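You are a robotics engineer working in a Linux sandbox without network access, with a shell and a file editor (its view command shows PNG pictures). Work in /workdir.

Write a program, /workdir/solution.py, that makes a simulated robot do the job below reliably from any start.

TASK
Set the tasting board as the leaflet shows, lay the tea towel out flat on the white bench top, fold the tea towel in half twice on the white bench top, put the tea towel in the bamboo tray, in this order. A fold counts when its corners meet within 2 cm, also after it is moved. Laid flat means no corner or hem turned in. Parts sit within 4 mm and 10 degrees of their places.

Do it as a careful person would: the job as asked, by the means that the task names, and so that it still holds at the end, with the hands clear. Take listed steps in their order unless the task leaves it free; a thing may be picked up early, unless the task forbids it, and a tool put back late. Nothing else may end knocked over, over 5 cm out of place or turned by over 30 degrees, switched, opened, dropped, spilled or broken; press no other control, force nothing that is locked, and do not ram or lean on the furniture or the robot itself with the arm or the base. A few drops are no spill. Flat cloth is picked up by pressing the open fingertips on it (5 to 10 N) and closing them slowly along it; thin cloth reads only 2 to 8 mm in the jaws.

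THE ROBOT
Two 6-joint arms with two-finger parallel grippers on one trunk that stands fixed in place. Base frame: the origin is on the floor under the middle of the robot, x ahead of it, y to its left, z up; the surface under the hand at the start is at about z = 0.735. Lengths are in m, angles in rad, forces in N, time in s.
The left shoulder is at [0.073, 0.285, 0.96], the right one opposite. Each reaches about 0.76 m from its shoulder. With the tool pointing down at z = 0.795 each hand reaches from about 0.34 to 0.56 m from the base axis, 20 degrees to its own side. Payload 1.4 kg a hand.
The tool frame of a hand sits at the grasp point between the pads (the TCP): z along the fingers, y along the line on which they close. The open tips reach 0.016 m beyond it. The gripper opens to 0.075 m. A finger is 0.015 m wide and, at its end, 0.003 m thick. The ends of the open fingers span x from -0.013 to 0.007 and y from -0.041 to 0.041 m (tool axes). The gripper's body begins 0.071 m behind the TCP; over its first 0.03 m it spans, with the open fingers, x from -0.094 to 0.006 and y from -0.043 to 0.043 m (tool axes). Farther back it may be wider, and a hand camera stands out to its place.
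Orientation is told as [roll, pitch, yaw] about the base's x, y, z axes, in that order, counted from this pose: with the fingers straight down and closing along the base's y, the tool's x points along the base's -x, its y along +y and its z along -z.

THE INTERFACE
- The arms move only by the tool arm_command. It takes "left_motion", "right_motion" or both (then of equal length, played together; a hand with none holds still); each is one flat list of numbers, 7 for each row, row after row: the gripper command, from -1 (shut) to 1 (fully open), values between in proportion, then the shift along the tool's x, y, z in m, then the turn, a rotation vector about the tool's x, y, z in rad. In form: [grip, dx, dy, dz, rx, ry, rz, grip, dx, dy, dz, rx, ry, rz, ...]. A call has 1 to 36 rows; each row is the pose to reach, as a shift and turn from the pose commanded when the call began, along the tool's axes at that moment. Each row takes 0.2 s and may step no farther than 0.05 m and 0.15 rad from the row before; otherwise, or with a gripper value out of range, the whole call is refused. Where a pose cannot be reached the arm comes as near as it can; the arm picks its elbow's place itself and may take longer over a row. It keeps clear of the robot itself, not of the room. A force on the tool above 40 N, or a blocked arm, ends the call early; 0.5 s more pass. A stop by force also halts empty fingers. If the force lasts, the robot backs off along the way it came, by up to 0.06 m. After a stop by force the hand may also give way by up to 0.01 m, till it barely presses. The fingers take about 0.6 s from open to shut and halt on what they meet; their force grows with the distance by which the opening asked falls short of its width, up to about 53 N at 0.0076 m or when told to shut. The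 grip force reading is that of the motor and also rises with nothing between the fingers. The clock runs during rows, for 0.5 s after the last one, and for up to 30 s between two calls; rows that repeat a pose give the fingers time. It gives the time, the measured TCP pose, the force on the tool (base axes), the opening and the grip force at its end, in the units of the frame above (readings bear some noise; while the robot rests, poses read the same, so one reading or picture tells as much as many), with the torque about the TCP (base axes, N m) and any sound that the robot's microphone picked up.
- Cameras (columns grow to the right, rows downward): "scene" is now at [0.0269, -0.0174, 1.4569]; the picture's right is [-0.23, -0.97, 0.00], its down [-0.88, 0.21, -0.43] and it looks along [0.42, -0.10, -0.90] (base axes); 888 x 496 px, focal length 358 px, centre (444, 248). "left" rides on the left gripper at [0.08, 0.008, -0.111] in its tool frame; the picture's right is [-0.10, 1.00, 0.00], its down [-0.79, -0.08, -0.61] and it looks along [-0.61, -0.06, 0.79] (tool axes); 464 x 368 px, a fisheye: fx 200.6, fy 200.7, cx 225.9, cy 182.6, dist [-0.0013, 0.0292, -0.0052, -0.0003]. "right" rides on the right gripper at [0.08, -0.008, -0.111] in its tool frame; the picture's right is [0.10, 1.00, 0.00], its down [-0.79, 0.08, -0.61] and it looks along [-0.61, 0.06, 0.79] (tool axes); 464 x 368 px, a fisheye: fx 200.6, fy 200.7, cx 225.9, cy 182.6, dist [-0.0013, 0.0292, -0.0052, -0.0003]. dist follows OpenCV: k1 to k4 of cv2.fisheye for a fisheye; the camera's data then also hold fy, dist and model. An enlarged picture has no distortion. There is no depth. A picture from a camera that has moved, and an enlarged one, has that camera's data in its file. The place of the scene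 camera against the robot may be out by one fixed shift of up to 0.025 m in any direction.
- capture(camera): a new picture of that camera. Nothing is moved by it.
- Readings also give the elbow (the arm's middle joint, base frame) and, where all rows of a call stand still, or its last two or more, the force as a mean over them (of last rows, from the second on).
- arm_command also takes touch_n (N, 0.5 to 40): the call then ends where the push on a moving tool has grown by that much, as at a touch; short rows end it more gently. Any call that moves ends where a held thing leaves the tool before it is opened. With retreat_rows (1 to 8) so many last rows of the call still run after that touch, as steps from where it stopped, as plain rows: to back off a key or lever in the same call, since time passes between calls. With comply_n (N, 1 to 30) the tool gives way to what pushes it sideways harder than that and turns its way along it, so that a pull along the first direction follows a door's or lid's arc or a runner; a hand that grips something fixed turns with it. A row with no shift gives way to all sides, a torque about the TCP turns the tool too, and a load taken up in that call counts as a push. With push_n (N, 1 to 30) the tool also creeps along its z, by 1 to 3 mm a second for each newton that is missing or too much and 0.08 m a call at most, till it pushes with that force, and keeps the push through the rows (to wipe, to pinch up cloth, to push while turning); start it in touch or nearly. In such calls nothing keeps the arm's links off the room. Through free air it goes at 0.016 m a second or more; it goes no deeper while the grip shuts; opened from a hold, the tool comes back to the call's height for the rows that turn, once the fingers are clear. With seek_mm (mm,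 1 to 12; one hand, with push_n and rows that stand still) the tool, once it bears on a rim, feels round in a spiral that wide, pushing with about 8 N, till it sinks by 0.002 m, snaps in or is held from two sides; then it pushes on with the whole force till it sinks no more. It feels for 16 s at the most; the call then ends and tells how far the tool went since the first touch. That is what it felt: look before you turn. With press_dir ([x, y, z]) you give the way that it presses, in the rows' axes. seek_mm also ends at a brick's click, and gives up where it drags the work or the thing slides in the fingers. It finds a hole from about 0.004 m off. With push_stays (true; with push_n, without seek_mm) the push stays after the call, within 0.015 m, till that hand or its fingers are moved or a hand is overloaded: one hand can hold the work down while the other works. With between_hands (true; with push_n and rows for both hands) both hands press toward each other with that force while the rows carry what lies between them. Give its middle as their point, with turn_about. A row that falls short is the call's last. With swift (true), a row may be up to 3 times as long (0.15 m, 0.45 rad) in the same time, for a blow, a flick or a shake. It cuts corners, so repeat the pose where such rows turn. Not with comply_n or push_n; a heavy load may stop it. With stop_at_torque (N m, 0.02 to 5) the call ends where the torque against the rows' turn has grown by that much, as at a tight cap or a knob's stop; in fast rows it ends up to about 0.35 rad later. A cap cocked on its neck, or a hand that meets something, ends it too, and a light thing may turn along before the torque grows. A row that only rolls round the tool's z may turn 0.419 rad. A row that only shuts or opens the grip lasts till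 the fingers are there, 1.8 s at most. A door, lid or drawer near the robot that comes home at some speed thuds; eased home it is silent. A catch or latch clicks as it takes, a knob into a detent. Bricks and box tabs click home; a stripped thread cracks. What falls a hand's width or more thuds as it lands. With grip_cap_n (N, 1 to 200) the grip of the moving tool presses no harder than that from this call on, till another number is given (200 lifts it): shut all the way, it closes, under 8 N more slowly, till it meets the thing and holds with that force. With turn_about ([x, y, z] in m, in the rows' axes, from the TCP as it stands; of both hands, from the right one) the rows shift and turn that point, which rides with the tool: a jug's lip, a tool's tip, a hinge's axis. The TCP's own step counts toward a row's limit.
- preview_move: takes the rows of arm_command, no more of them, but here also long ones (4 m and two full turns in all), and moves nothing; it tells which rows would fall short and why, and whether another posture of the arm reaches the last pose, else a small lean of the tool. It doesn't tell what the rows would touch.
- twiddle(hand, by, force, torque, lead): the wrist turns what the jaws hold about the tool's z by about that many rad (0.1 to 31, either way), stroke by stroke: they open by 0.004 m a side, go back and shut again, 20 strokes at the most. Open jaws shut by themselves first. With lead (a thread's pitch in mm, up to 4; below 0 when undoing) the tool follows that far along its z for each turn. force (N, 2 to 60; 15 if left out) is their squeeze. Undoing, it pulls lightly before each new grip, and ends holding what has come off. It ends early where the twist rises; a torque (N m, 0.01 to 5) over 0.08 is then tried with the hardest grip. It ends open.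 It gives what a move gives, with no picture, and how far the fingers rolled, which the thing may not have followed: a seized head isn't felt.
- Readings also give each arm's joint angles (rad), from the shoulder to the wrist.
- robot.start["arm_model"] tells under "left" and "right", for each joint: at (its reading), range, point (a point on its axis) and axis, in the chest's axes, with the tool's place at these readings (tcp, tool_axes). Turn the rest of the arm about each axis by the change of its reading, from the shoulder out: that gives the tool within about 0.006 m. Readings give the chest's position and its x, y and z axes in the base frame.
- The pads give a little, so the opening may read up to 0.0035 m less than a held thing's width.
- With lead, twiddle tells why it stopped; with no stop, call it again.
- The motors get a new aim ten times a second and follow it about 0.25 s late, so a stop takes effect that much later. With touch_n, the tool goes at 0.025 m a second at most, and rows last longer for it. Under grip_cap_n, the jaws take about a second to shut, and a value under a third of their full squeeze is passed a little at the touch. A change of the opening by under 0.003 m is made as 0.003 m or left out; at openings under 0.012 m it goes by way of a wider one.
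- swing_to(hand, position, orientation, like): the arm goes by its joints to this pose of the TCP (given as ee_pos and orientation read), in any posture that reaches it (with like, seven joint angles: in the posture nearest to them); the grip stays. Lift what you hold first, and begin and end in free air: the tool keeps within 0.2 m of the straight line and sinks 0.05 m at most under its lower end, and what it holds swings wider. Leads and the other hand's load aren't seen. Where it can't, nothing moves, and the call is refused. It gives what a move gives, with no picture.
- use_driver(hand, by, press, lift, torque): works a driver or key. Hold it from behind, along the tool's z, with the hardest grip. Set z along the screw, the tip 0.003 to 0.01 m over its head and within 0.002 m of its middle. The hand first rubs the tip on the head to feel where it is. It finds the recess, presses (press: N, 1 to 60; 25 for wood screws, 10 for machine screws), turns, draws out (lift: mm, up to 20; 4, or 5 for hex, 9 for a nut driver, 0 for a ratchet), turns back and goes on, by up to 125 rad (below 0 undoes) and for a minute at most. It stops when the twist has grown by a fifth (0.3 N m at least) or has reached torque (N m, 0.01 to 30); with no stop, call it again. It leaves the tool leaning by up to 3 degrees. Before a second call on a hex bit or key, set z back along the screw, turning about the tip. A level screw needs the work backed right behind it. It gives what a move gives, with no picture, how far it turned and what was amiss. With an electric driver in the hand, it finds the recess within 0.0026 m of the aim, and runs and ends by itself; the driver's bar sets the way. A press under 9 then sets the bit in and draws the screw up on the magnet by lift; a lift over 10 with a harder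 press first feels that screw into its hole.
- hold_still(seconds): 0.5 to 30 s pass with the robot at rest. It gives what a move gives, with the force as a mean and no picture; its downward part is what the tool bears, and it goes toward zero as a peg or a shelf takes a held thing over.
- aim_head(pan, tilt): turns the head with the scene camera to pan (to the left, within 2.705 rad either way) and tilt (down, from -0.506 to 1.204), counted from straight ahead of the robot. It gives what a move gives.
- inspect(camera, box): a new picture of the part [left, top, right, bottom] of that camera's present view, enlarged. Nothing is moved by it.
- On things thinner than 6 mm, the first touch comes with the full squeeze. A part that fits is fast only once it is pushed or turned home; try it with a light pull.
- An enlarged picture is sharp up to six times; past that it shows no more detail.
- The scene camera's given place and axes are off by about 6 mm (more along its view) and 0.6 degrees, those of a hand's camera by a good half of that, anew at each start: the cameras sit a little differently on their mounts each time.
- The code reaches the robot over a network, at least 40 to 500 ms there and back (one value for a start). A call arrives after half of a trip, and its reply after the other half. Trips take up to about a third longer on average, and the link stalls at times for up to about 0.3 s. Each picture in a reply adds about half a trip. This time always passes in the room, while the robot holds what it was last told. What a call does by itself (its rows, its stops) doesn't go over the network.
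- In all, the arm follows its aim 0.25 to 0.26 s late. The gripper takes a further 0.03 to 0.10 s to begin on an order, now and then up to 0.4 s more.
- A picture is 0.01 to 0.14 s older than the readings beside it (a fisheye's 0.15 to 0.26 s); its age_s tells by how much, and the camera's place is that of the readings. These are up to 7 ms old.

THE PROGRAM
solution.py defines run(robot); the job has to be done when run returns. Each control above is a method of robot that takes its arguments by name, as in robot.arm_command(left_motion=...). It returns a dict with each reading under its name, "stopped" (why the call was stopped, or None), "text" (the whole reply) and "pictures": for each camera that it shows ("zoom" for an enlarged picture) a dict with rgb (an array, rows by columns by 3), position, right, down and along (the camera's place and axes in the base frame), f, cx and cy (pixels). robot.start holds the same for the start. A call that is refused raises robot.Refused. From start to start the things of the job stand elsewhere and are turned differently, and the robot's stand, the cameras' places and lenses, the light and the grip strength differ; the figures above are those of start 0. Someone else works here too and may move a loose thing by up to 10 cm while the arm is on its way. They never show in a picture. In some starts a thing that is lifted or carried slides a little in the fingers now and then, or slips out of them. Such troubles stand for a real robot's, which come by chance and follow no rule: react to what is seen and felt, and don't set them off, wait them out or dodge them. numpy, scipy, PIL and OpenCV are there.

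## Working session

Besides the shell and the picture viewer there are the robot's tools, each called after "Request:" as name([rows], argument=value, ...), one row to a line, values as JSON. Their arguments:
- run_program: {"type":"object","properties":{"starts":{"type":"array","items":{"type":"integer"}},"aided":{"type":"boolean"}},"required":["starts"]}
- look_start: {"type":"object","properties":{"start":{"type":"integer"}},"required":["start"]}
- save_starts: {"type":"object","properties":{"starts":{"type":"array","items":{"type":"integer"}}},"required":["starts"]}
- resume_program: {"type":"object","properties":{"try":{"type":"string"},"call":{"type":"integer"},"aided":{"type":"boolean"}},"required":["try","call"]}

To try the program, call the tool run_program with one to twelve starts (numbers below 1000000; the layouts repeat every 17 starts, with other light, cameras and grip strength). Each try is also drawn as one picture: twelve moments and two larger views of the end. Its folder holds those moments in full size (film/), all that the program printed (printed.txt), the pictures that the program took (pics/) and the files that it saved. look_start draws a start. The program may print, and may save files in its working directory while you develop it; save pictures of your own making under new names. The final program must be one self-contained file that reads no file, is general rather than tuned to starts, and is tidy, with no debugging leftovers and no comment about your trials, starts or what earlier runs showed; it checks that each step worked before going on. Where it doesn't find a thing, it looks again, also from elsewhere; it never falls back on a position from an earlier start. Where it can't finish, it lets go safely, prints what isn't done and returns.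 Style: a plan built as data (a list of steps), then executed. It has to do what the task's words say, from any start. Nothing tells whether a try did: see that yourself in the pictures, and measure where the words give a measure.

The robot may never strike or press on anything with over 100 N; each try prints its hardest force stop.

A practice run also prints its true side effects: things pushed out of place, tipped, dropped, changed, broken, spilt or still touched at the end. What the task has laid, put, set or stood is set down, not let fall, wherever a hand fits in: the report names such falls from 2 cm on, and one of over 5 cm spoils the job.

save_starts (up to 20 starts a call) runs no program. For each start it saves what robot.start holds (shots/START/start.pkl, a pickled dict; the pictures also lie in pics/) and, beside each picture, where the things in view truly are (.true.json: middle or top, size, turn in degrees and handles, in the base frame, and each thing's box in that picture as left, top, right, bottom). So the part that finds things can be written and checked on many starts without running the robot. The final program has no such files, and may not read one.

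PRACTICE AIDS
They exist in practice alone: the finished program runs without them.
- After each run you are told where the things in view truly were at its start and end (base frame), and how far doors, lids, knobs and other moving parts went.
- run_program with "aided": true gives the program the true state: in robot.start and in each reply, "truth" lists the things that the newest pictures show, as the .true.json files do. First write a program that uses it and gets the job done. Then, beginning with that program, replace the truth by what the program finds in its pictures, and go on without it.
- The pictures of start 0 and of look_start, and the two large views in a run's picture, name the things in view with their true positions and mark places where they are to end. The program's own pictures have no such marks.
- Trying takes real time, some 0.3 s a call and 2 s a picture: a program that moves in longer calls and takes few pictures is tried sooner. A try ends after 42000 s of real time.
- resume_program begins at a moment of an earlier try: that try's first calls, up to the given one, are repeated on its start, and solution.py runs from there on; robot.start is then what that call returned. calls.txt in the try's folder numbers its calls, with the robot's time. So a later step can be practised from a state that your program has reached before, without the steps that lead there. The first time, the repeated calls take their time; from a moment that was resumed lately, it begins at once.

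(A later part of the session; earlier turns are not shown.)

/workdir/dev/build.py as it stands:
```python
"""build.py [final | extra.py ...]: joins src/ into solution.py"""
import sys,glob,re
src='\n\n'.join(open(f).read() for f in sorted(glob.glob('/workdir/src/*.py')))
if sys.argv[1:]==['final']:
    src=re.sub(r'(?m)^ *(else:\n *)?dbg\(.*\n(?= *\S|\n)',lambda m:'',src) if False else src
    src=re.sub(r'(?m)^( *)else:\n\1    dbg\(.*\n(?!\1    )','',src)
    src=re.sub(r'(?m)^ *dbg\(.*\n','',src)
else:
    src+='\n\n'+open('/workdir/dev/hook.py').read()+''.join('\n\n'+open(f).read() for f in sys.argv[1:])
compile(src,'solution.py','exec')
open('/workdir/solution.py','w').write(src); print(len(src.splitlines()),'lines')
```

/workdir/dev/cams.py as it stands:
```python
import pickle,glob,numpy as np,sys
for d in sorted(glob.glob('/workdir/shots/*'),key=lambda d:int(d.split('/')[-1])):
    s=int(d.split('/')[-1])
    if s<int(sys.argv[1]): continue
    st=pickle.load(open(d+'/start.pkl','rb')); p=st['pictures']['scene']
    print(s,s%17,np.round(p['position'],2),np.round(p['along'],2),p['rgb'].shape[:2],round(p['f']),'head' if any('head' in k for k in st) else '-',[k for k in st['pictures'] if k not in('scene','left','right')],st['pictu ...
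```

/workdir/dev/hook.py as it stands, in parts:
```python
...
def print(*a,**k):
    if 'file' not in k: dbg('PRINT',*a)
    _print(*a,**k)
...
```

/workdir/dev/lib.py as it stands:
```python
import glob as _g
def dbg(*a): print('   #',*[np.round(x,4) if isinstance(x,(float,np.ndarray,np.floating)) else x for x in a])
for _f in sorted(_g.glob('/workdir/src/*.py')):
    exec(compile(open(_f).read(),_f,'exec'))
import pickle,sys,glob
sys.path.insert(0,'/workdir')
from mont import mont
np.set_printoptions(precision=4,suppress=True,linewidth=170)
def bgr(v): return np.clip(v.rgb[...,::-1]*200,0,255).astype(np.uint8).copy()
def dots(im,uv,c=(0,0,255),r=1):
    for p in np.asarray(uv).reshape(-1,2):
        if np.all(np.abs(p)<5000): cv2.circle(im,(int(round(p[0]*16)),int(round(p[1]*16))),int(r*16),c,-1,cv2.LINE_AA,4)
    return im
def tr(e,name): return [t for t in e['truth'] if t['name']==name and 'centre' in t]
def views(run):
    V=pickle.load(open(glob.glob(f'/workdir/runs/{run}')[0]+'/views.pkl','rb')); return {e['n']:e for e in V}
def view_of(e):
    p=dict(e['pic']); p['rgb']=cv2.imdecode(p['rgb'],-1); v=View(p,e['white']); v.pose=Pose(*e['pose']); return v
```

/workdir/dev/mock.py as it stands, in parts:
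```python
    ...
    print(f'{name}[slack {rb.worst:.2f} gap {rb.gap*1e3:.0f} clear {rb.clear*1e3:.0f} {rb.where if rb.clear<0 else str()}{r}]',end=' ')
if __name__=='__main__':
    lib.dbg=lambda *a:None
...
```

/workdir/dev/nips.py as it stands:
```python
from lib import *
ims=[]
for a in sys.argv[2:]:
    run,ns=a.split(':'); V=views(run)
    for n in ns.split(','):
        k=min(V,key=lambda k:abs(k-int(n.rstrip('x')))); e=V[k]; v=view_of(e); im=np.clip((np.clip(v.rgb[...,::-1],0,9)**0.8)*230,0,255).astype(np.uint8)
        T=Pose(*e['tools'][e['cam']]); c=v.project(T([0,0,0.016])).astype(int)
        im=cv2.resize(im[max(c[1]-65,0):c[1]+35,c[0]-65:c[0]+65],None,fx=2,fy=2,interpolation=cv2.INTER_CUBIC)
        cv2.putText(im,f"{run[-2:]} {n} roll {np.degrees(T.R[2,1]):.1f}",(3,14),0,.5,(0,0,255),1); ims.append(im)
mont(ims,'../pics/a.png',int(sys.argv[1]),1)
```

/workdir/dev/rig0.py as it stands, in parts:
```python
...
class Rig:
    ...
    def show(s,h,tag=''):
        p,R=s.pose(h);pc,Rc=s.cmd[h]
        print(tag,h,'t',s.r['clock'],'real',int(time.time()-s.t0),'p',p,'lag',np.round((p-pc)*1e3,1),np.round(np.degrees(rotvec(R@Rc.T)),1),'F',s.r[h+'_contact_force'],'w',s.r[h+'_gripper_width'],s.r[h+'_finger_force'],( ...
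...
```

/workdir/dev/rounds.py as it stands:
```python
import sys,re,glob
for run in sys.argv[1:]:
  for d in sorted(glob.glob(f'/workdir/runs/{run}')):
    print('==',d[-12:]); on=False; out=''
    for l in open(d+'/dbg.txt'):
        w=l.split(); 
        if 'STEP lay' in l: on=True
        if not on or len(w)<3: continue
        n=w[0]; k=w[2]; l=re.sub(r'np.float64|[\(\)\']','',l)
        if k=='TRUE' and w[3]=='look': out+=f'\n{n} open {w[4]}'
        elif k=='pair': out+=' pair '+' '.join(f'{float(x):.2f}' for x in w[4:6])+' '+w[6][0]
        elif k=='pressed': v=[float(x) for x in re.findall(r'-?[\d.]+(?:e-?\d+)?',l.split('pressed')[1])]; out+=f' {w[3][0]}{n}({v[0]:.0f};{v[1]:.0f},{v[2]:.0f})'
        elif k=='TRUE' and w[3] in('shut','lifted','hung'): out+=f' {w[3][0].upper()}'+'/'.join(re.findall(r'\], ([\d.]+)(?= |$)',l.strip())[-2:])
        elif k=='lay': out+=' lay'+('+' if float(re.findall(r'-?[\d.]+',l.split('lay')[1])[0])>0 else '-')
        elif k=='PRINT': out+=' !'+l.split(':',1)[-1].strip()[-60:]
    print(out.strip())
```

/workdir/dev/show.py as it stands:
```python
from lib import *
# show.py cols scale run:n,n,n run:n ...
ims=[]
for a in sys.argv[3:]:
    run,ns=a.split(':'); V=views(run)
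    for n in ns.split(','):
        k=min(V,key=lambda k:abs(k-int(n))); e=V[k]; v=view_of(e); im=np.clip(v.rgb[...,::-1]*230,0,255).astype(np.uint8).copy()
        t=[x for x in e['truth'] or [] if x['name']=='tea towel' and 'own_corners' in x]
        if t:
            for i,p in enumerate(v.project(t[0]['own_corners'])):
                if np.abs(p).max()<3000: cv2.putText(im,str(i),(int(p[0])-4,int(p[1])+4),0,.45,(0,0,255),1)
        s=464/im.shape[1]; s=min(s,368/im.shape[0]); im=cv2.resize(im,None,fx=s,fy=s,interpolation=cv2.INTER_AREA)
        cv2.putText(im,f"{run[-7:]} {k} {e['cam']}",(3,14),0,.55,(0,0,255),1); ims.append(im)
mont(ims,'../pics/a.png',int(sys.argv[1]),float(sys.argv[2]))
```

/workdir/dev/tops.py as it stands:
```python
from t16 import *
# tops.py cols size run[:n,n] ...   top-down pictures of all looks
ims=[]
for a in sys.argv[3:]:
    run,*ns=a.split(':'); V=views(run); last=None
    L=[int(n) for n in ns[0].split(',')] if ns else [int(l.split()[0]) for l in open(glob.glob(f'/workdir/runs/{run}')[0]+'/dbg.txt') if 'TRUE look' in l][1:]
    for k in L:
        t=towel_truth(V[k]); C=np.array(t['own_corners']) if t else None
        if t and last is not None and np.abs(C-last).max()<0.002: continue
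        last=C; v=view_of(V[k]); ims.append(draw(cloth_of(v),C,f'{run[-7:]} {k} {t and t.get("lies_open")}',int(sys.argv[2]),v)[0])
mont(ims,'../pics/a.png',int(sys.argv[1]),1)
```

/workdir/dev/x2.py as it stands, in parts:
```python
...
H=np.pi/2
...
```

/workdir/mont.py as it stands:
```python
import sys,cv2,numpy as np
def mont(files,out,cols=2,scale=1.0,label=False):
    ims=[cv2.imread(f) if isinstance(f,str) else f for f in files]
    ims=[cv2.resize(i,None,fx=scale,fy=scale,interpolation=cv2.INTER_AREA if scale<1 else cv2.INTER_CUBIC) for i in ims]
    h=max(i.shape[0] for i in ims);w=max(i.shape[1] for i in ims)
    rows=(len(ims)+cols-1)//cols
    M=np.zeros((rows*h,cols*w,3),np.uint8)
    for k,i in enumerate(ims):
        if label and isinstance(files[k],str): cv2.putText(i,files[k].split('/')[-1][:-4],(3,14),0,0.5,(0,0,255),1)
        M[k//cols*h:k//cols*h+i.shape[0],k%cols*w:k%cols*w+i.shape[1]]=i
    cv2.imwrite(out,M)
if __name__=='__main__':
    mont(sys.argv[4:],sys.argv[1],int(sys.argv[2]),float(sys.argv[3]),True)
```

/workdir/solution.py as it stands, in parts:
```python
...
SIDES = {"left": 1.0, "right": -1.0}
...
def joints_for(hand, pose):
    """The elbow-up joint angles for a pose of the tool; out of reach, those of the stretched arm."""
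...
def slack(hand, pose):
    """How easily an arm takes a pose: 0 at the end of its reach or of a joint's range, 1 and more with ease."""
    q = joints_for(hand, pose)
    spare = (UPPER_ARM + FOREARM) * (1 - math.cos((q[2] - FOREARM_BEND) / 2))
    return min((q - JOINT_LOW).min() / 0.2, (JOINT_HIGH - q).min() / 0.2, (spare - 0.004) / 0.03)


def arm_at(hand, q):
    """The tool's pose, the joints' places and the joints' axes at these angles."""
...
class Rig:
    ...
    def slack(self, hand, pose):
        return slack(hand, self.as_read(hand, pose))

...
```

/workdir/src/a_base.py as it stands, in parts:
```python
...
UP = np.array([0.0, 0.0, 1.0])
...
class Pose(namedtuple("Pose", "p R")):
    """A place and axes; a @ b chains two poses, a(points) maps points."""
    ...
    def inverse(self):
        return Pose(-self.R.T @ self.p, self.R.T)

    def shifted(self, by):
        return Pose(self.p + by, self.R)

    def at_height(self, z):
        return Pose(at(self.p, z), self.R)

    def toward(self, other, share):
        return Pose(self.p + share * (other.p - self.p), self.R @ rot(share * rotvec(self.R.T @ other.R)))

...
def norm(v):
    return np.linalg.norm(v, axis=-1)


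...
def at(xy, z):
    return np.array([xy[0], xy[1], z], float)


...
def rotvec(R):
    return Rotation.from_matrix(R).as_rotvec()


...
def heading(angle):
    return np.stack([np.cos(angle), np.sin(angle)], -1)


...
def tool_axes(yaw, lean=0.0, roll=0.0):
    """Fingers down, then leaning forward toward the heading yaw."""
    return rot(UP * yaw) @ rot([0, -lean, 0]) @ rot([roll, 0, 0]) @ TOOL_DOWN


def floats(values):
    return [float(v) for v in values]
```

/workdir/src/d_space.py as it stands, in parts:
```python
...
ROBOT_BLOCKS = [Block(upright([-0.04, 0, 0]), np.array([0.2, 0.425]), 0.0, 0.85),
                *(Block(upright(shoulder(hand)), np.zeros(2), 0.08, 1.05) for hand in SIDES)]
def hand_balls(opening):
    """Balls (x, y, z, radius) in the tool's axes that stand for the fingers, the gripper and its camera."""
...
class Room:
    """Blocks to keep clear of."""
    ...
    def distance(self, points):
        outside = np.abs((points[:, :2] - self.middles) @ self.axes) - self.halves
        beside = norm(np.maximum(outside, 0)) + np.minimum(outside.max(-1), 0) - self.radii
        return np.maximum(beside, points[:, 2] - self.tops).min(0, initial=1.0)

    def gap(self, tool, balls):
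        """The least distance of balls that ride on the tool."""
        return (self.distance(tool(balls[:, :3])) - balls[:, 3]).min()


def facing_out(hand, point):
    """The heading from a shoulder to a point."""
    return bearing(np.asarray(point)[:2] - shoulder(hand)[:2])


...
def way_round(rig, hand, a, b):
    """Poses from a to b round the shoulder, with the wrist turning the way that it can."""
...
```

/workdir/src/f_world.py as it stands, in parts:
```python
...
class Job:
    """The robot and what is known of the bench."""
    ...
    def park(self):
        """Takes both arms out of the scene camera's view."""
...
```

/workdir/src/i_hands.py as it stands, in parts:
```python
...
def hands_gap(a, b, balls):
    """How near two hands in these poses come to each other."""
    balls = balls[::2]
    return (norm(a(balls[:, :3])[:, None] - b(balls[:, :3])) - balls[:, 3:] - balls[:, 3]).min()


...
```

Request:
save_starts(starts=[119,120,121,122,123,124,125,126,127,128,129,130,131,132,133,134,135,136,137,138])

```text
shots/119: start.pkl, pics/000_scene.true.json, pics/000_right.true.json, pics/000_left.true.json
shots/120: start.pkl, pics/000_scene.true.json, pics/000_right.true.json, pics/000_left.true.json
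shots/121: start.pkl, pics/000_scene.true.json, pics/000_right.true.json, pics/000_left.true.json
shots/122: start.pkl, pics/000_scene.true.json, pics/000_right.true.json, pics/000_left.true.json
shots/123: start.pkl, pics/000_scene.true.json, pics/000_right.true.json, pics/000_left.true.json
shots/124: start.pkl, pics/000_scene.true.json, pics/000_right.true.json, pics/000_left.true.json
shots/125: start.pkl, pics/000_scene.true.json, pics/000_right.true.json, pics/000_left.true.json
shots/126: start.pkl, pics/000_scene.true.json, pics/000_right.true.json, pics/000_left.true.json
shots/127: start.pkl, pics/000_scene.true.json, pics/000_right.true.json, pics/000_left.true.json
shots/128: start.pkl, pics/000_scene.true.json, pics/000_right.true.json, pics/000_left.true.json
shots/129: start.pkl, pics/000_scene.true.json, pics/000_right.true.json, pics/000_left.true.json
shots/130: start.pkl, pics/000_scene.true.json, pics/000_right.true.json, pics/000_left.true.json
shots/131: start.pkl, pics/000_scene.true.json, pics/000_right.true.json, pics/000_left.true.json
shots/132: start.pkl, pics/000_scene.true.json, pics/000_right.true.json, pics/000_left.true.json
shots/133: start.pkl, pics/000_scene.true.json, pics/000_right.true.json, pics/000_left.true.json
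shots/134: start.pkl, pics/000_scene.true.json, pics/000_right.true.json, pics/000_left.true.json
shots/135: start.pkl, pics/000_scene.true.json, pics/000_right.true.json, pics/000_left.true.json
shots/136: start.pkl, pics/000_scene.true.json, pics/000_right.true.json, pics/000_left.true.json
shots/137: start.pkl, pics/000_scene.true.json, pics/000_right.true.json, pics/000_left.true.json
shots/138: start.pkl, pics/000_scene.true.json, pics/000_right.true.json, pics/000_left.true.json
```

Request:
save_starts(starts=[139,140,141,142,143,144,145,146,147,148,149,150,151,152,153,154,155,156,157,158])

```text
shots/139: start.pkl, pics/000_scene.true.json, pics/000_right.true.json, pics/000_left.true.json
shots/140: start.pkl, pics/000_scene.true.json, pics/000_right.true.json, pics/000_left.true.json
shots/141: start.pkl, pics/000_scene.true.json, pics/000_right.true.json, pics/000_left.true.json
shots/142: start.pkl, pics/000_scene.true.json, pics/000_right.true.json, pics/000_left.true.json
shots/143: start.pkl, pics/000_scene.true.json, pics/000_right.true.json, pics/000_left.true.json
shots/144: start.pkl, pics/000_scene.true.json, pics/000_right.true.json, pics/000_left.true.json
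shots/145: start.pkl, pics/000_scene.true.json, pics/000_right.true.json, pics/000_left.true.json
shots/146: start.pkl, pics/000_scene.true.json, pics/000_right.true.json, pics/000_left.true.json
shots/147: start.pkl, pics/000_scene.true.json, pics/000_right.true.json, pics/000_left.true.json
shots/148: start.pkl, pics/000_scene.true.json, pics/000_right.true.json, pics/000_left.true.json
shots/149: start.pkl, pics/000_scene.true.json, pics/000_right.true.json, pics/000_left.true.json
shots/150: start.pkl, pics/000_scene.true.json, pics/000_right.true.json, pics/000_left.true.json
shots/151: start.pkl, pics/000_scene.true.json, pics/000_right.true.json, pics/000_left.true.json
shots/152: start.pkl, pics/000_scene.true.json, pics/000_right.true.json, pics/000_left.true.json
shots/153: start.pkl, pics/000_scene.true.json, pics/000_right.true.json, pics/000_left.true.json
shots/154: start.pkl, pics/000_scene.true.json, pics/000_right.true.json, pics/000_left.true.json
shots/155: start.pkl, pics/000_scene.true.json, pics/000_right.true.json, pics/000_left.true.json
shots/156: start.pkl, pics/000_scene.true.json, pics/000_right.true.json, pics/000_left.true.json
shots/157: start.pkl, pics/000_scene.true.json, pics/000_right.true.json, pics/000_left.true.json
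shots/158: start.pkl, pics/000_scene.true.json, pics/000_right.true.json, pics/000_left.true.json
```

```bash
cd /workdir/dev; python3 cams.py 119 | grep -v "head \[\] (368, 464) 201"; python3 cams.py 119 | awk '{print $2}' | wc -l; python3 - <<'E'
import pickle,glob,numpy as np
A=[]
for d in glob.glob('/workdir/shots/*'):
    st=pickle.load(open(d+'/start.pkl','rb')); p=st['pictures']['scene']; A.append([*p['position'],p['f'],*st['chest position']])
A=np.array(A); H=A[np.abs(A[:,1])<1]; print(len(A),len(H),H.min(0),H.max(0))
E
```

```text
146 10 [-0.54 -4.33  2.06] [ 0.24  0.93 -0.26] (496, 888) 681 - [] (368, 464) 201
40
77 73 [ 1.4200e-02 -2.4800e-02  1.4514e+00  2.9790e+02 -3.0000e-04 -2.0000e-04
  9.5980e-01] [5.0700e-02 5.5600e-02 1.4788e+00 4.1210e+02 2.0000e-04 2.0000e-04
 9.6020e-01]
```

```bash
cd /workdir/dev
cat > x3.py <<'E'
import os
START=int(os.getcwd().rsplit('start',1)[1].split('_')[0]) if 'start' in os.getcwd() else 0
def main(robot):
    job=Job(robot); rig=job.rig; job.park(); rng=np.random.default_rng(START); out=[]; t0=_time.time()
    def rows(h,way): return floats(v for P in way for s in [rig.aim[h].inverse()@P] for v in (0.0,*s.p,*rotvec(s.R)))
    def pick(h,lo,hi):
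        while True:
            p=rng.uniform(lo,hi); p[1]*=SIDES[h]
            P=Pose(p,tool_axes(facing_out(h,p)+rng.uniform(-1.9,1.9),rng.uniform(-0.3,0.8),rng.normal()*0.1))
            if slack(h,P)>0.2: return P
    def route(h,a,b):
        w=way_round(rig,h,rig.aim[h],a); w=[w[int(i)] for i in np.linspace(0,len(w)-1,9)[1:]]
        return w+[a.toward(b,s) for s in np.arange(1,13)/12]
    body=Room(ROBOT_BLOCKS); balls=hand_balls(0.0375)
    while _time.time()-t0<420:
        if START%2:
            h=['left','right'][rng.integers(2)]; b=pick(h,[0.1,-0.1,0.75],[0.36,0.6,0.95 if rng.random()<0.4 else 0.8])
            a=b.shifted(0.1*at(heading(facing_out(h,b.p)),0)+rng.uniform(0,0.06)*UP)
            if slack(h,a)<0.1 or body.gap(a,balls)<0.03 or body.gap(b,balls)>0.015: continue
            W={h:route(h,a,b)}
        else:
            A={h:pick(h,[0.25,0.0,0.75],[0.6,0.25,1.05 if rng.random()<0.3 else 0.78]) for h in SIDES}
            A['right']=A['right'].at_height(A['left'].p[2]); B={h:A[h].shifted([0,-0.13*SIDES[h],0]) for h in SIDES}
            if min(slack(h,P) for h in SIDES for P in (A[h],B[h]))<0.1 or min(body.gap(P,balls) for P in [*A.values(),*B.values()])<0.03 or hands_gap(A['left'],A['right'],balls)<0.05: continue
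            W={h:route(h,A[h],B[h]) for h in SIDES}
        r=robot.preview_move(**{h+'_motion':rows(h,w) for h,w in W.items()})
        out.append(({h:[tuple(P) for P in w] for h,w in W.items()},r['text']))
    _pickle.dump(out,open('oracle.pkl','wb')); print(len(out))
E
python3 build.py x3.py
```

```text
2176 lines
```

Request:
run_program(starts=[0,17])

```text
start 0: the program ran to its end; ended at 126 s after 1300 calls; force stops 0; side effects: none; picture: runs/015_start0/film.png
truly, at the start (base frame, m): tasting board middle [0.426, -0.411, 0.743], turned -80.0 degrees; clay teapot middle [0.303, -0.228, 0.759], turned -94.0 degrees; teapot lid middle [0.256, -0.652, 0.748], turned 47.0 degrees; tasting cup middle [0.224, -0.519, 0.752], turned -142.0 degrees; tasting cup middle [0.268, -0.352, 0.752], turned -75.0 degrees; tasting cup middle [0.375, -0.608, 0.752], turned 158.0 degrees; tea towel middle [0.457, -0.099, 0.75], its own corners [[0.465, 0.023, 0.736], [0.414, -0.08, 0.736], [0.498, -0.199, 0.736], [0.527, -0.047, 0.736]], 32% lying open; white bench top top [0.52, -0.11, 0.735], turned -90.0 degrees; bamboo tray top [0.36, 0.225, 0.739], turned -90.0 degrees; bamboo tray middle [0.36, 0.225, 0.746], turned -90.0 degrees
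truly, at the end (base frame, m): tasting board middle [0.426, -0.411, 0.743], turned -80.0 degrees; clay teapot middle [0.303, -0.228, 0.759], turned -94.0 degrees; teapot lid middle [0.256, -0.652, 0.748], turned 47.0 degrees; tasting cup middle [0.224, -0.519, 0.752], turned -142.0 degrees; tasting cup middle [0.268, -0.352, 0.752], turned -75.0 degrees; tasting cup middle [0.375, -0.608, 0.752], turned 158.0 degrees; tea towel middle [0.457, -0.099, 0.75], its own corners [[0.465, 0.023, 0.736], [0.414, -0.08, 0.736], [0.498, -0.199, 0.736], [0.527, -0.047, 0.736]], 32% lying open; white bench top top [0.52, -0.11, 0.735], turned -90.0 degrees; bamboo tray top [0.36, 0.225, 0.739], turned -90.0 degrees
1299
real 424 clock 5.2 calls 1

start 17: the program ran to its end; ended at 450 s after 838 calls; force stops 0; side effects: none; picture: runs/015_start17/film.png
truly, at the start (base frame, m): tasting board middle [0.426, -0.411, 0.743], turned -80.0 degrees; clay teapot middle [0.303, -0.228, 0.759], turned -94.0 degrees; teapot lid middle [0.256, -0.652, 0.748], turned 47.0 degrees; tasting cup middle [0.224, -0.519, 0.752], turned -142.0 degrees; tasting cup middle [0.268, -0.352, 0.752], turned -75.0 degrees; tasting cup middle [0.375, -0.608, 0.752], turned 158.0 degrees; tea towel middle [0.457, -0.099, 0.75], its own corners [[0.465, 0.023, 0.736], [0.414, -0.08, 0.736], [0.498, -0.199, 0.736], [0.527, -0.047, 0.736]], 32% lying open; white bench top top [0.52, -0.11, 0.735], turned -90.0 degrees; bamboo tray top [0.36, 0.225, 0.739], turned -90.0 degrees; bamboo tray middle [0.36, 0.225, 0.746], turned -90.0 degrees; dosing cup middle [0.37, -0.95, 0.754], turned -90.0 degrees
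truly, at the end (base frame, m): tasting board middle [0.426, -0.411, 0.743], turned -80.0 degrees; clay teapot middle [0.303, -0.228, 0.759], turned -94.0 degrees; teapot lid middle [0.256, -0.652, 0.748], turned 47.0 degrees; tasting cup middle [0.224, -0.519, 0.752], turned -142.0 degrees; tasting cup middle [0.268, -0.352, 0.752], turned -75.0 degrees; tasting cup middle [0.375, -0.608, 0.752], turned 158.0 degrees; tea towel middle [0.457, -0.099, 0.75], its own corners [[0.465, 0.023, 0.736], [0.414, -0.08, 0.736], [0.498, -0.199, 0.736], [0.527, -0.047, 0.736]], 32% lying open; white bench top top [0.52, -0.11, 0.735], turned -90.0 degrees; bamboo tray top [0.36, 0.225, 0.739], turned -90.0 degrees
837
real 424 clock 5.5 calls 1
```

```bash
cd /workdir/dev; cat > t19.py <<'E'
from lib import *
import collections
def load(run):
    D=pickle.load(open(f'/workdir/runs/{run}/oracle.pkl','rb')); return [({h:[Pose(*P) for P in w] for h,w in W.items()},t) for W,t in D]
if __name__=='__main__':
  for run in ['015_start17','015_start0']:
    D=load(run); c=collections.Counter(re.sub(r'[\d.]+','#',t)[:170] for W,t in D)
    for k,n in c.most_common(4): print(n,k)
    print([t for W,t in D if 'meet' in t][1][:900])
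E
python3 t19.py
```

```text
179 every row is in reach
45 left hand would fall short: row #, # (row #: the arm would meet the robot's body; short by # m and # rad; no clear posture reaches the last pose from here; it does with t
37 right hand would fall short: row #, #, # (row #: the arm would meet the robot's body; short by # m and # rad; no clear posture reaches the last pose from here; it does wi
37 left hand would fall short: row # (row #: the arm would meet the robot's body; short by # m and # rad; no clear posture reaches the last pose from here; it does with the 
left hand would fall short: row 19, 20 (row 19: the arm would meet the robot's body; short by 0.008 m and 0.0 rad; no clear posture reaches the last pose from here; it does with the tool turned by [-0.087, 0.192, -0.14] rad about the base axes)
618 every row is in reach
178 left hand would fall short: row #, #, #, #, #, #, #, #, #, #, #, #, # (row #: joint # at its end (# is at the shoulder); short by # m and # rad; another posture of the ar
149 right hand would fall short: row #, #, #, #, #, #, #, #, #, #, #, #, # (row #: joint # at its end (# is at the shoulder); short by # m and # rad; another posture of the a
149 left hand would fall short: row #, #, # (row #: the arm would meet the other arm; short by # m and # rad; another posture of the arm reaches the last pose)
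right hand wou
left hand would fall short: row 13, 14, 15 (row 13: the arm would meet the other arm; short by 0.004 m and 0.0 rad; another posture of the arm reaches the last pose)
right hand would fall short: row 14, 15 (row 14: the arm would meet the other arm; short by 0.011 m and 0.0 rad; another posture of the arm reaches the last pose)
```

```bash
cd /workdir/dev; cat > t20.py <<'E'
from t19 import *
from scipy.optimize import least_squares
D=load('015_start17'); C=[];F=[]
for W,t in D:
    h,w=next(iter(W.items())); m=re.search(r"row (\d+): the arm would meet the robot's body; short by ([\d.]+) m",t)
    if m and int(m[1])>9:
        i=int(m[1])-1; C.append((h,w[i].toward(w[i-1],min(float(m[2])/norm(w[i].p-w[i-1].p),1))))
    elif 'every' in t: F.append((h,w[-1]))
print(len(C),len(F)); balls=hand_balls(0.0375); body=Room(ROBOT_BLOCKS)
def info(P):
    d=np.array([Room([b]).distance(P(balls[:,:3]))-balls[:,3] for b in ROBOT_BLOCKS]); b,i=np.unravel_index(d.argmin(),d.shape); return d.min(),b,i
G=collections.defaultdict(list)
for h,P in C: g,b,i=info(P); G[(b>0,tuple(balls[i].round(3)) if balls[i,2]<-0.045 else 'finger')].append(g*1e3)
for k,v in G.items(): print(k,len(v),np.percentile(v,[0,10,50,90,100]).round(0))
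print('free',np.percentile([info(P)[0]*1e3 for h,P in F],[0,10,50,90]))
print('cam at contact',np.array(sorted([P([0.08,0,-0.111])*[1,SIDES[h],1] for h,P in C if info(P)[2]==len(balls)-2],key=lambda p:p[2]))[::14].round(3))
D=load('015_start0'); print([t for W,t in D if 'at its end' in t][0][:300])
E
python3 t20.py
```

```text
569 179
(np.True_, (np.float64(0.08), np.float64(0.0), np.float64(-0.111), np.float64(0.018))) 74 [-34. -27. -11.   9.  17.]
(np.False_, (np.float64(0.08), np.float64(0.0), np.float64(-0.111), np.float64(0.018))) 215 [-7. -2.  9. 17. 28.]
(np.False_, (np.float64(-0.008), np.float64(-0.03), np.float64(-0.085), np.float64(0.016))) 50 [10. 15. 22. 27. 31.]
(np.False_, 'finger') 102 [-10.   7.  19.  28.  33.]
(np.False_, (np.float64(-0.008), np.float64(0.03), np.float64(-0.085), np.float64(0.016))) 57 [ 1. 15. 23. 27. 32.]
(np.False_, (np.float64(-0.044), np.float64(0.0), np.float64(-0.125), np.float64(0.04))) 2 [-2. -1.  2.  6.  7.]
(np.False_, (np.float64(-0.044), np.float64(-0.03), np.float64(-0.085), np.float64(0.016))) 14 [18. 20. 25. 28. 31.]
(np.False_, (np.float64(-0.087), np.float64(-0.023), np.float64(-0.047), np.float64(0.009))) 4 [17. 19. 24. 28. 29.]
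(np.False_, (np.float64(-0.08), np.float64(-0.03), np.float64(-0.085), np.float64(0.016))) 14 [18. 19. 24. 28. 32.]
(np.True_, (np.float64(-0.044), np.float64(0.0), np.float64(-0.175), np.float64(0.05))) 7 [-13. -12.  -5.  17.  17.]
(np.True_, (np.float64(-0.008), np.float64(-0.03), np.float64(-0.085), np.float64(0.016))) 3 [-16. -15. -12.   1.   5.]
(np.False_, (np.float64(-0.087), np.float64(0.023), np.float64(-0.047), np.float64(0.009))) 1 [14. 14. 14. 14. 14.]
(np.False_, (np.float64(-0.08), np.float64(0.03), np.float64(-0.085), np.float64(0.016))) 10 [16. 17. 22. 25. 27.]
(np.False_, (np.float64(-0.044), np.float64(0.03), np.float64(-0.085), np.float64(0.016))) 7 [20. 22. 25. 27. 29.]
(np.True_, (np.float64(-0.008), np.float64(0.03), np.float64(-0.085), np.float64(0.016))) 6 [-10.  -7.   4.  11.  11.]
(np.False_, (np.float64(-0.008), np.float64(0.0), np.float64(-0.085), np.float64(0.016))) 1 [3. 3. 3. 3. 3.]
(np.True_, (np.float64(-0.044), np.float64(0.03), np.float64(-0.085), np.float64(0.016))) 1 [1. 1. 1. 1. 1.]
(np.False_, (np.float64(-0.072), np.float64(0.023), np.float64(-0.047), np.float64(0.009))) 1 [24. 24. 24. 24. 24.]
free [-37.29   -11.8142   6.7317  13.2273]
cam at contact [[ 0.192  0.146  0.785]
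 [ 0.083  0.451  0.803]
 [ 0.082  0.449  0.814]
 [ 0.081  0.459  0.822]
 [ 0.182  0.068  0.83 ]
 [ 0.194  0.302  0.835]
 [ 0.187  0.079  0.84 ]
 [ 0.188 -0.     0.846]
 [ 0.105  0.436  0.852]
 [ 0.185  0.441  0.857]
 [ 0.183  0.433  0.86 ]
 [ 0.174  0.289  0.864]
 [ 0.139  0.196  0.866]
 [ 0.147  0.184  0.867]
 [ 0.128  0.148  0.876]
 [ 0.119  0.363  0.883]
 [ 0.196  0.288  0.888]
 [ 0.111  0.249  0.896]
 [ 0.129  0.294  0.91 ]
 [ 0.136  0.286  0.938]
 [ 0.117  0.365  0.984]]
right hand would fall short: row 7, 8, 9, 10, 11, 12, 13, 14, 15, 16, 17, 18, 19, 20 (row 7: joint 6 at its end (1 is at the shoulder); short by 0.047 m and 2.635 rad; another posture of the arm reaches the last pose)
```

```bash
cd /workdir/dev; cat > t21.py <<'E'
from t19 import *
from scipy.optimize import least_squares
D=load('015_start17'); C=[];F=[]
def mirror(h,P): return P if h=='left' else Pose(P.p*[1,-1,1],np.diag([1,-1,1.])@P.R@np.diag([1,-1,1.]))
for W,t in D:
    h,w=next(iter(W.items())); m=re.search(r"row (\d+): the arm would meet the robot's body; short by ([\d.]+) m",t)
    if m and int(m[1])>9:
        i=int(m[1])-1; C.append(mirror(h,w[i].toward(w[i-1],min(float(m[2])/norm(w[i].p-w[i-1].p),1))))
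    elif 'every' in t: F.append(mirror(h,w[-1]))
def arr(L): return np.array([P.p for P in L]),np.array([P.R for P in L])
Cp,Fp=arr(C),arr(F)
def balls(x): 
    B=[x[0:4],x[4:8],x[4:8]*[1,-1,1,1],x[8:12],x[8:12]*[1,-1,1,1],np.array([-0.044,0,x[12],x[13]])]; return np.array(B)
def gap(x,PR):
    B=balls(x); p=PR[0][:,None]+np.einsum('nij,bj->nbi',PR[1],B[:,:3])
    o=np.abs(p-[0,0,0.5])-[0.16,x[14],x[15]-0.5]; box=norm(np.maximum(o,0))+np.minimum(o.max(-1),0)
    d=p-[x[16],0.3,0]; cyl=np.hypot(np.hypot(d[...,0],d[...,1]),np.maximum(p[...,2]-x[17],0))-x[18]
    return (np.minimum(box,cyl)-B[:,3]).min(1)
x0=np.array([0.08,0.008,-0.111,0.028, -0.01,0.03,-0.07,0.04, -0.07,0.03,-0.07,0.04, -0.15,0.05, 0.425,0.85,0.06,1.0,0.06])
f=lambda x:np.concatenate([gap(x,Cp),np.minimum(gap(x,Fp),0),0.15*(x-x0)])
r=least_squares(f,x0,loss='soft_l1',f_scale=0.004); print(balls(r.x).round(3),r.x[14:].round(3)); print(np.percentile(gap(r.x,Cp)*1e3,[0,2,10,50,90,98,100]).round(1),np.percentile(gap(r.x,Fp)*1e3,[0,5,50]).round(1))
D=load('015_start0'); C=[];F=[]
for W,t in D:
    if 'at its end' in t or 'body' in t: continue
    M={m[0]:(int(m[1]),float(m[2])) for m in re.findall(r"(\w+) hand would fall short[^(]*\(row (\d+): the arm would meet the other arm; short by ([\d.]+) m",t)}
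    if M:
        h=min(M,key=lambda h:M[h][0]); i=M[h][0]-1
        if i>8: C.append([W[g][i].toward(W[g][i-1],min(M[h][1]/norm(W[h][i].p-W[h][i-1].p)*(1 if g==h else 0.5),1)) for g in SIDES])
    elif 'every' in t: F.append([W[g][-1] for g in SIDES])
print(len(C),len(F))
def prep(L): return [(arr([p[k] for p in L]),np.array([arm_at(h,joints_for(h,p[k]))[1] for p in L])) for k,h in enumerate(SIDES)]
Cq,Fq=prep(C),prep(F)
def allb(x,PR,J,s):
    B=balls(x)*[1,s,1,1]; B=np.vstack([B,[[0,0,0,x[16]],[-0.02,0,-0.03,x[17]]]]); p=PR[0][:,None]+np.einsum('nij,bj->nbi',PR[1],B[:,:3])
    fore=np.stack([J[:,2]+(J[:,3]-J[:,2])*k for k in np.linspace(0,1,6)],1)
    return np.concatenate([p,fore,J[:,4:5]],1),np.concatenate([B[:,3],[x[14]]*6,[x[15]]])
def gap2(x,Q):
    (a,ra),(b,rb)=allb(x,*Q[0],1),allb(x,*Q[1],-1); return (norm(a[:,:,None]-b[:,None])-ra[:,None]-rb).min((1,2))
y0=np.concatenate([r.x[:14],[0.045,0.045,0.03,0.04]])
f=lambda x:np.concatenate([gap2(x,Cq),np.minimum(gap2(x,Fq),0),0.2*(x-y0)])
q=least_squares(f,y0,loss='soft_l1',f_scale=0.004); print(balls(q.x).round(3),q.x[14:].round(3)); print(np.percentile(gap2(q.x,Cq)*1e3,[0,2,10,50,90,98,100]).round(1),np.percentile(gap2(q.x,Fq)*1e3,[0,5,50]).round(1))
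print('old',np.percentile([hands_gap(a,b,hand_balls(0.0375))*1e3 for a,b in C],[0,2,10,50,90,98,100]).round(0))
E
python3 t21.py
```

```text
[[ 0.083  0.009 -0.135  0.016]
 [-0.011  0.039 -0.045  0.03 ]
 [-0.011 -0.039 -0.045  0.03 ]
 [-0.07   0.017 -0.079  0.05 ]
 [-0.07  -0.017 -0.079  0.05 ]
 [-0.044  0.    -0.168  0.059]] [0.43  0.872 0.057 0.997 0.059]
[-15.3  -9.7  -5.5   0.1   5.7  13.4  19.8] [-7.2 -1.7 11.1]
263 618
[[ 0.085 -0.036 -0.114  0.022]
 [-0.036  0.061 -0.061  0.013]
 [-0.036 -0.061 -0.061  0.013]
 [-0.123  0.098 -0.029  0.02 ]
 [-0.123 -0.098 -0.029  0.02 ]
 [-0.044  0.    -0.206  0.008]] [ 0.004  0.017  0.012 -0.025]
[-20.  -15.9  -9.6   6.9  25.4  38.9  81.1] [-27.9 -14.3  13. ]
old [-28. -16.  -7.  21.  48.  78. 111.]
```

```bash
cd /workdir/dev; cat >> t21.py <<'E'
print('---')
def links(h,P):
    J=arm_at(h,joints_for(h,P))[1]; return np.concatenate([np.linspace(J[2],J[3],6),np.linspace(J[4],P([-0.044,0,-0.1]),3)])
def f2(a,b): return norm(links('left',a)[:,None]-links('right',b)).min()
for name,L in (('contact',C),('free',F)):
    X=np.array([[hands_gap(a,b,hand_balls(0.0375)),f2(a,b)] for a,b in L])*1e3
    if name=='contact': print(X[X[:,0]>45].round(0).tolist())
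    for t in (20,30,40,50): print(name,t,[round(float(np.mean((X[:,0]>t)&(X[:,1]>u))),2) for u in (0,80,100,110,120,130)])
E
python3 t21.py | sed -n '/---/,$p'
```

```text
---
[[48.0, 138.0], [61.0, 94.0], [50.0, 151.0], [97.0, 226.0], [47.0, 175.0], [100.0, 233.0], [72.0, 186.0], [48.0, 153.0], [57.0, 134.0], [64.0, 175.0], [71.0, 149.0], [59.0, 141.0], [48.0, 150.0], [58.0, 180.0], [49.0, 149.0], [69.0, 108.0], [50.0, 134.0], [80.0, 59.0], [45.0, 142.0], [66.0, 197.0], [50.0, 149.0], [69.0, 80.0], [50.0, 137.0], [57.0, 156.0], [91.0, 222.0], [100.0, 98.0], [55.0, 148.0], [62.0, 79.0], [67.0, 171.0], [53.0, 157.0], [111.0, 216.0]]
contact 20 [0.51, 0.49, 0.48, 0.46, 0.44, 0.36]
contact 30 [0.34, 0.33, 0.32, 0.31, 0.31, 0.29]
contact 40 [0.16, 0.15, 0.14, 0.13, 0.13, 0.13]
contact 50 [0.09, 0.08, 0.07, 0.06, 0.06, 0.06]
free 20 [0.55, 0.51, 0.5, 0.49, 0.47, 0.45]
free 30 [0.5, 0.47, 0.46, 0.46, 0.45, 0.43]
free 40 [0.44, 0.42, 0.41, 0.41, 0.4, 0.39]
free 50 [0.38, 0.36, 0.36, 0.36, 0.35, 0.34]
```

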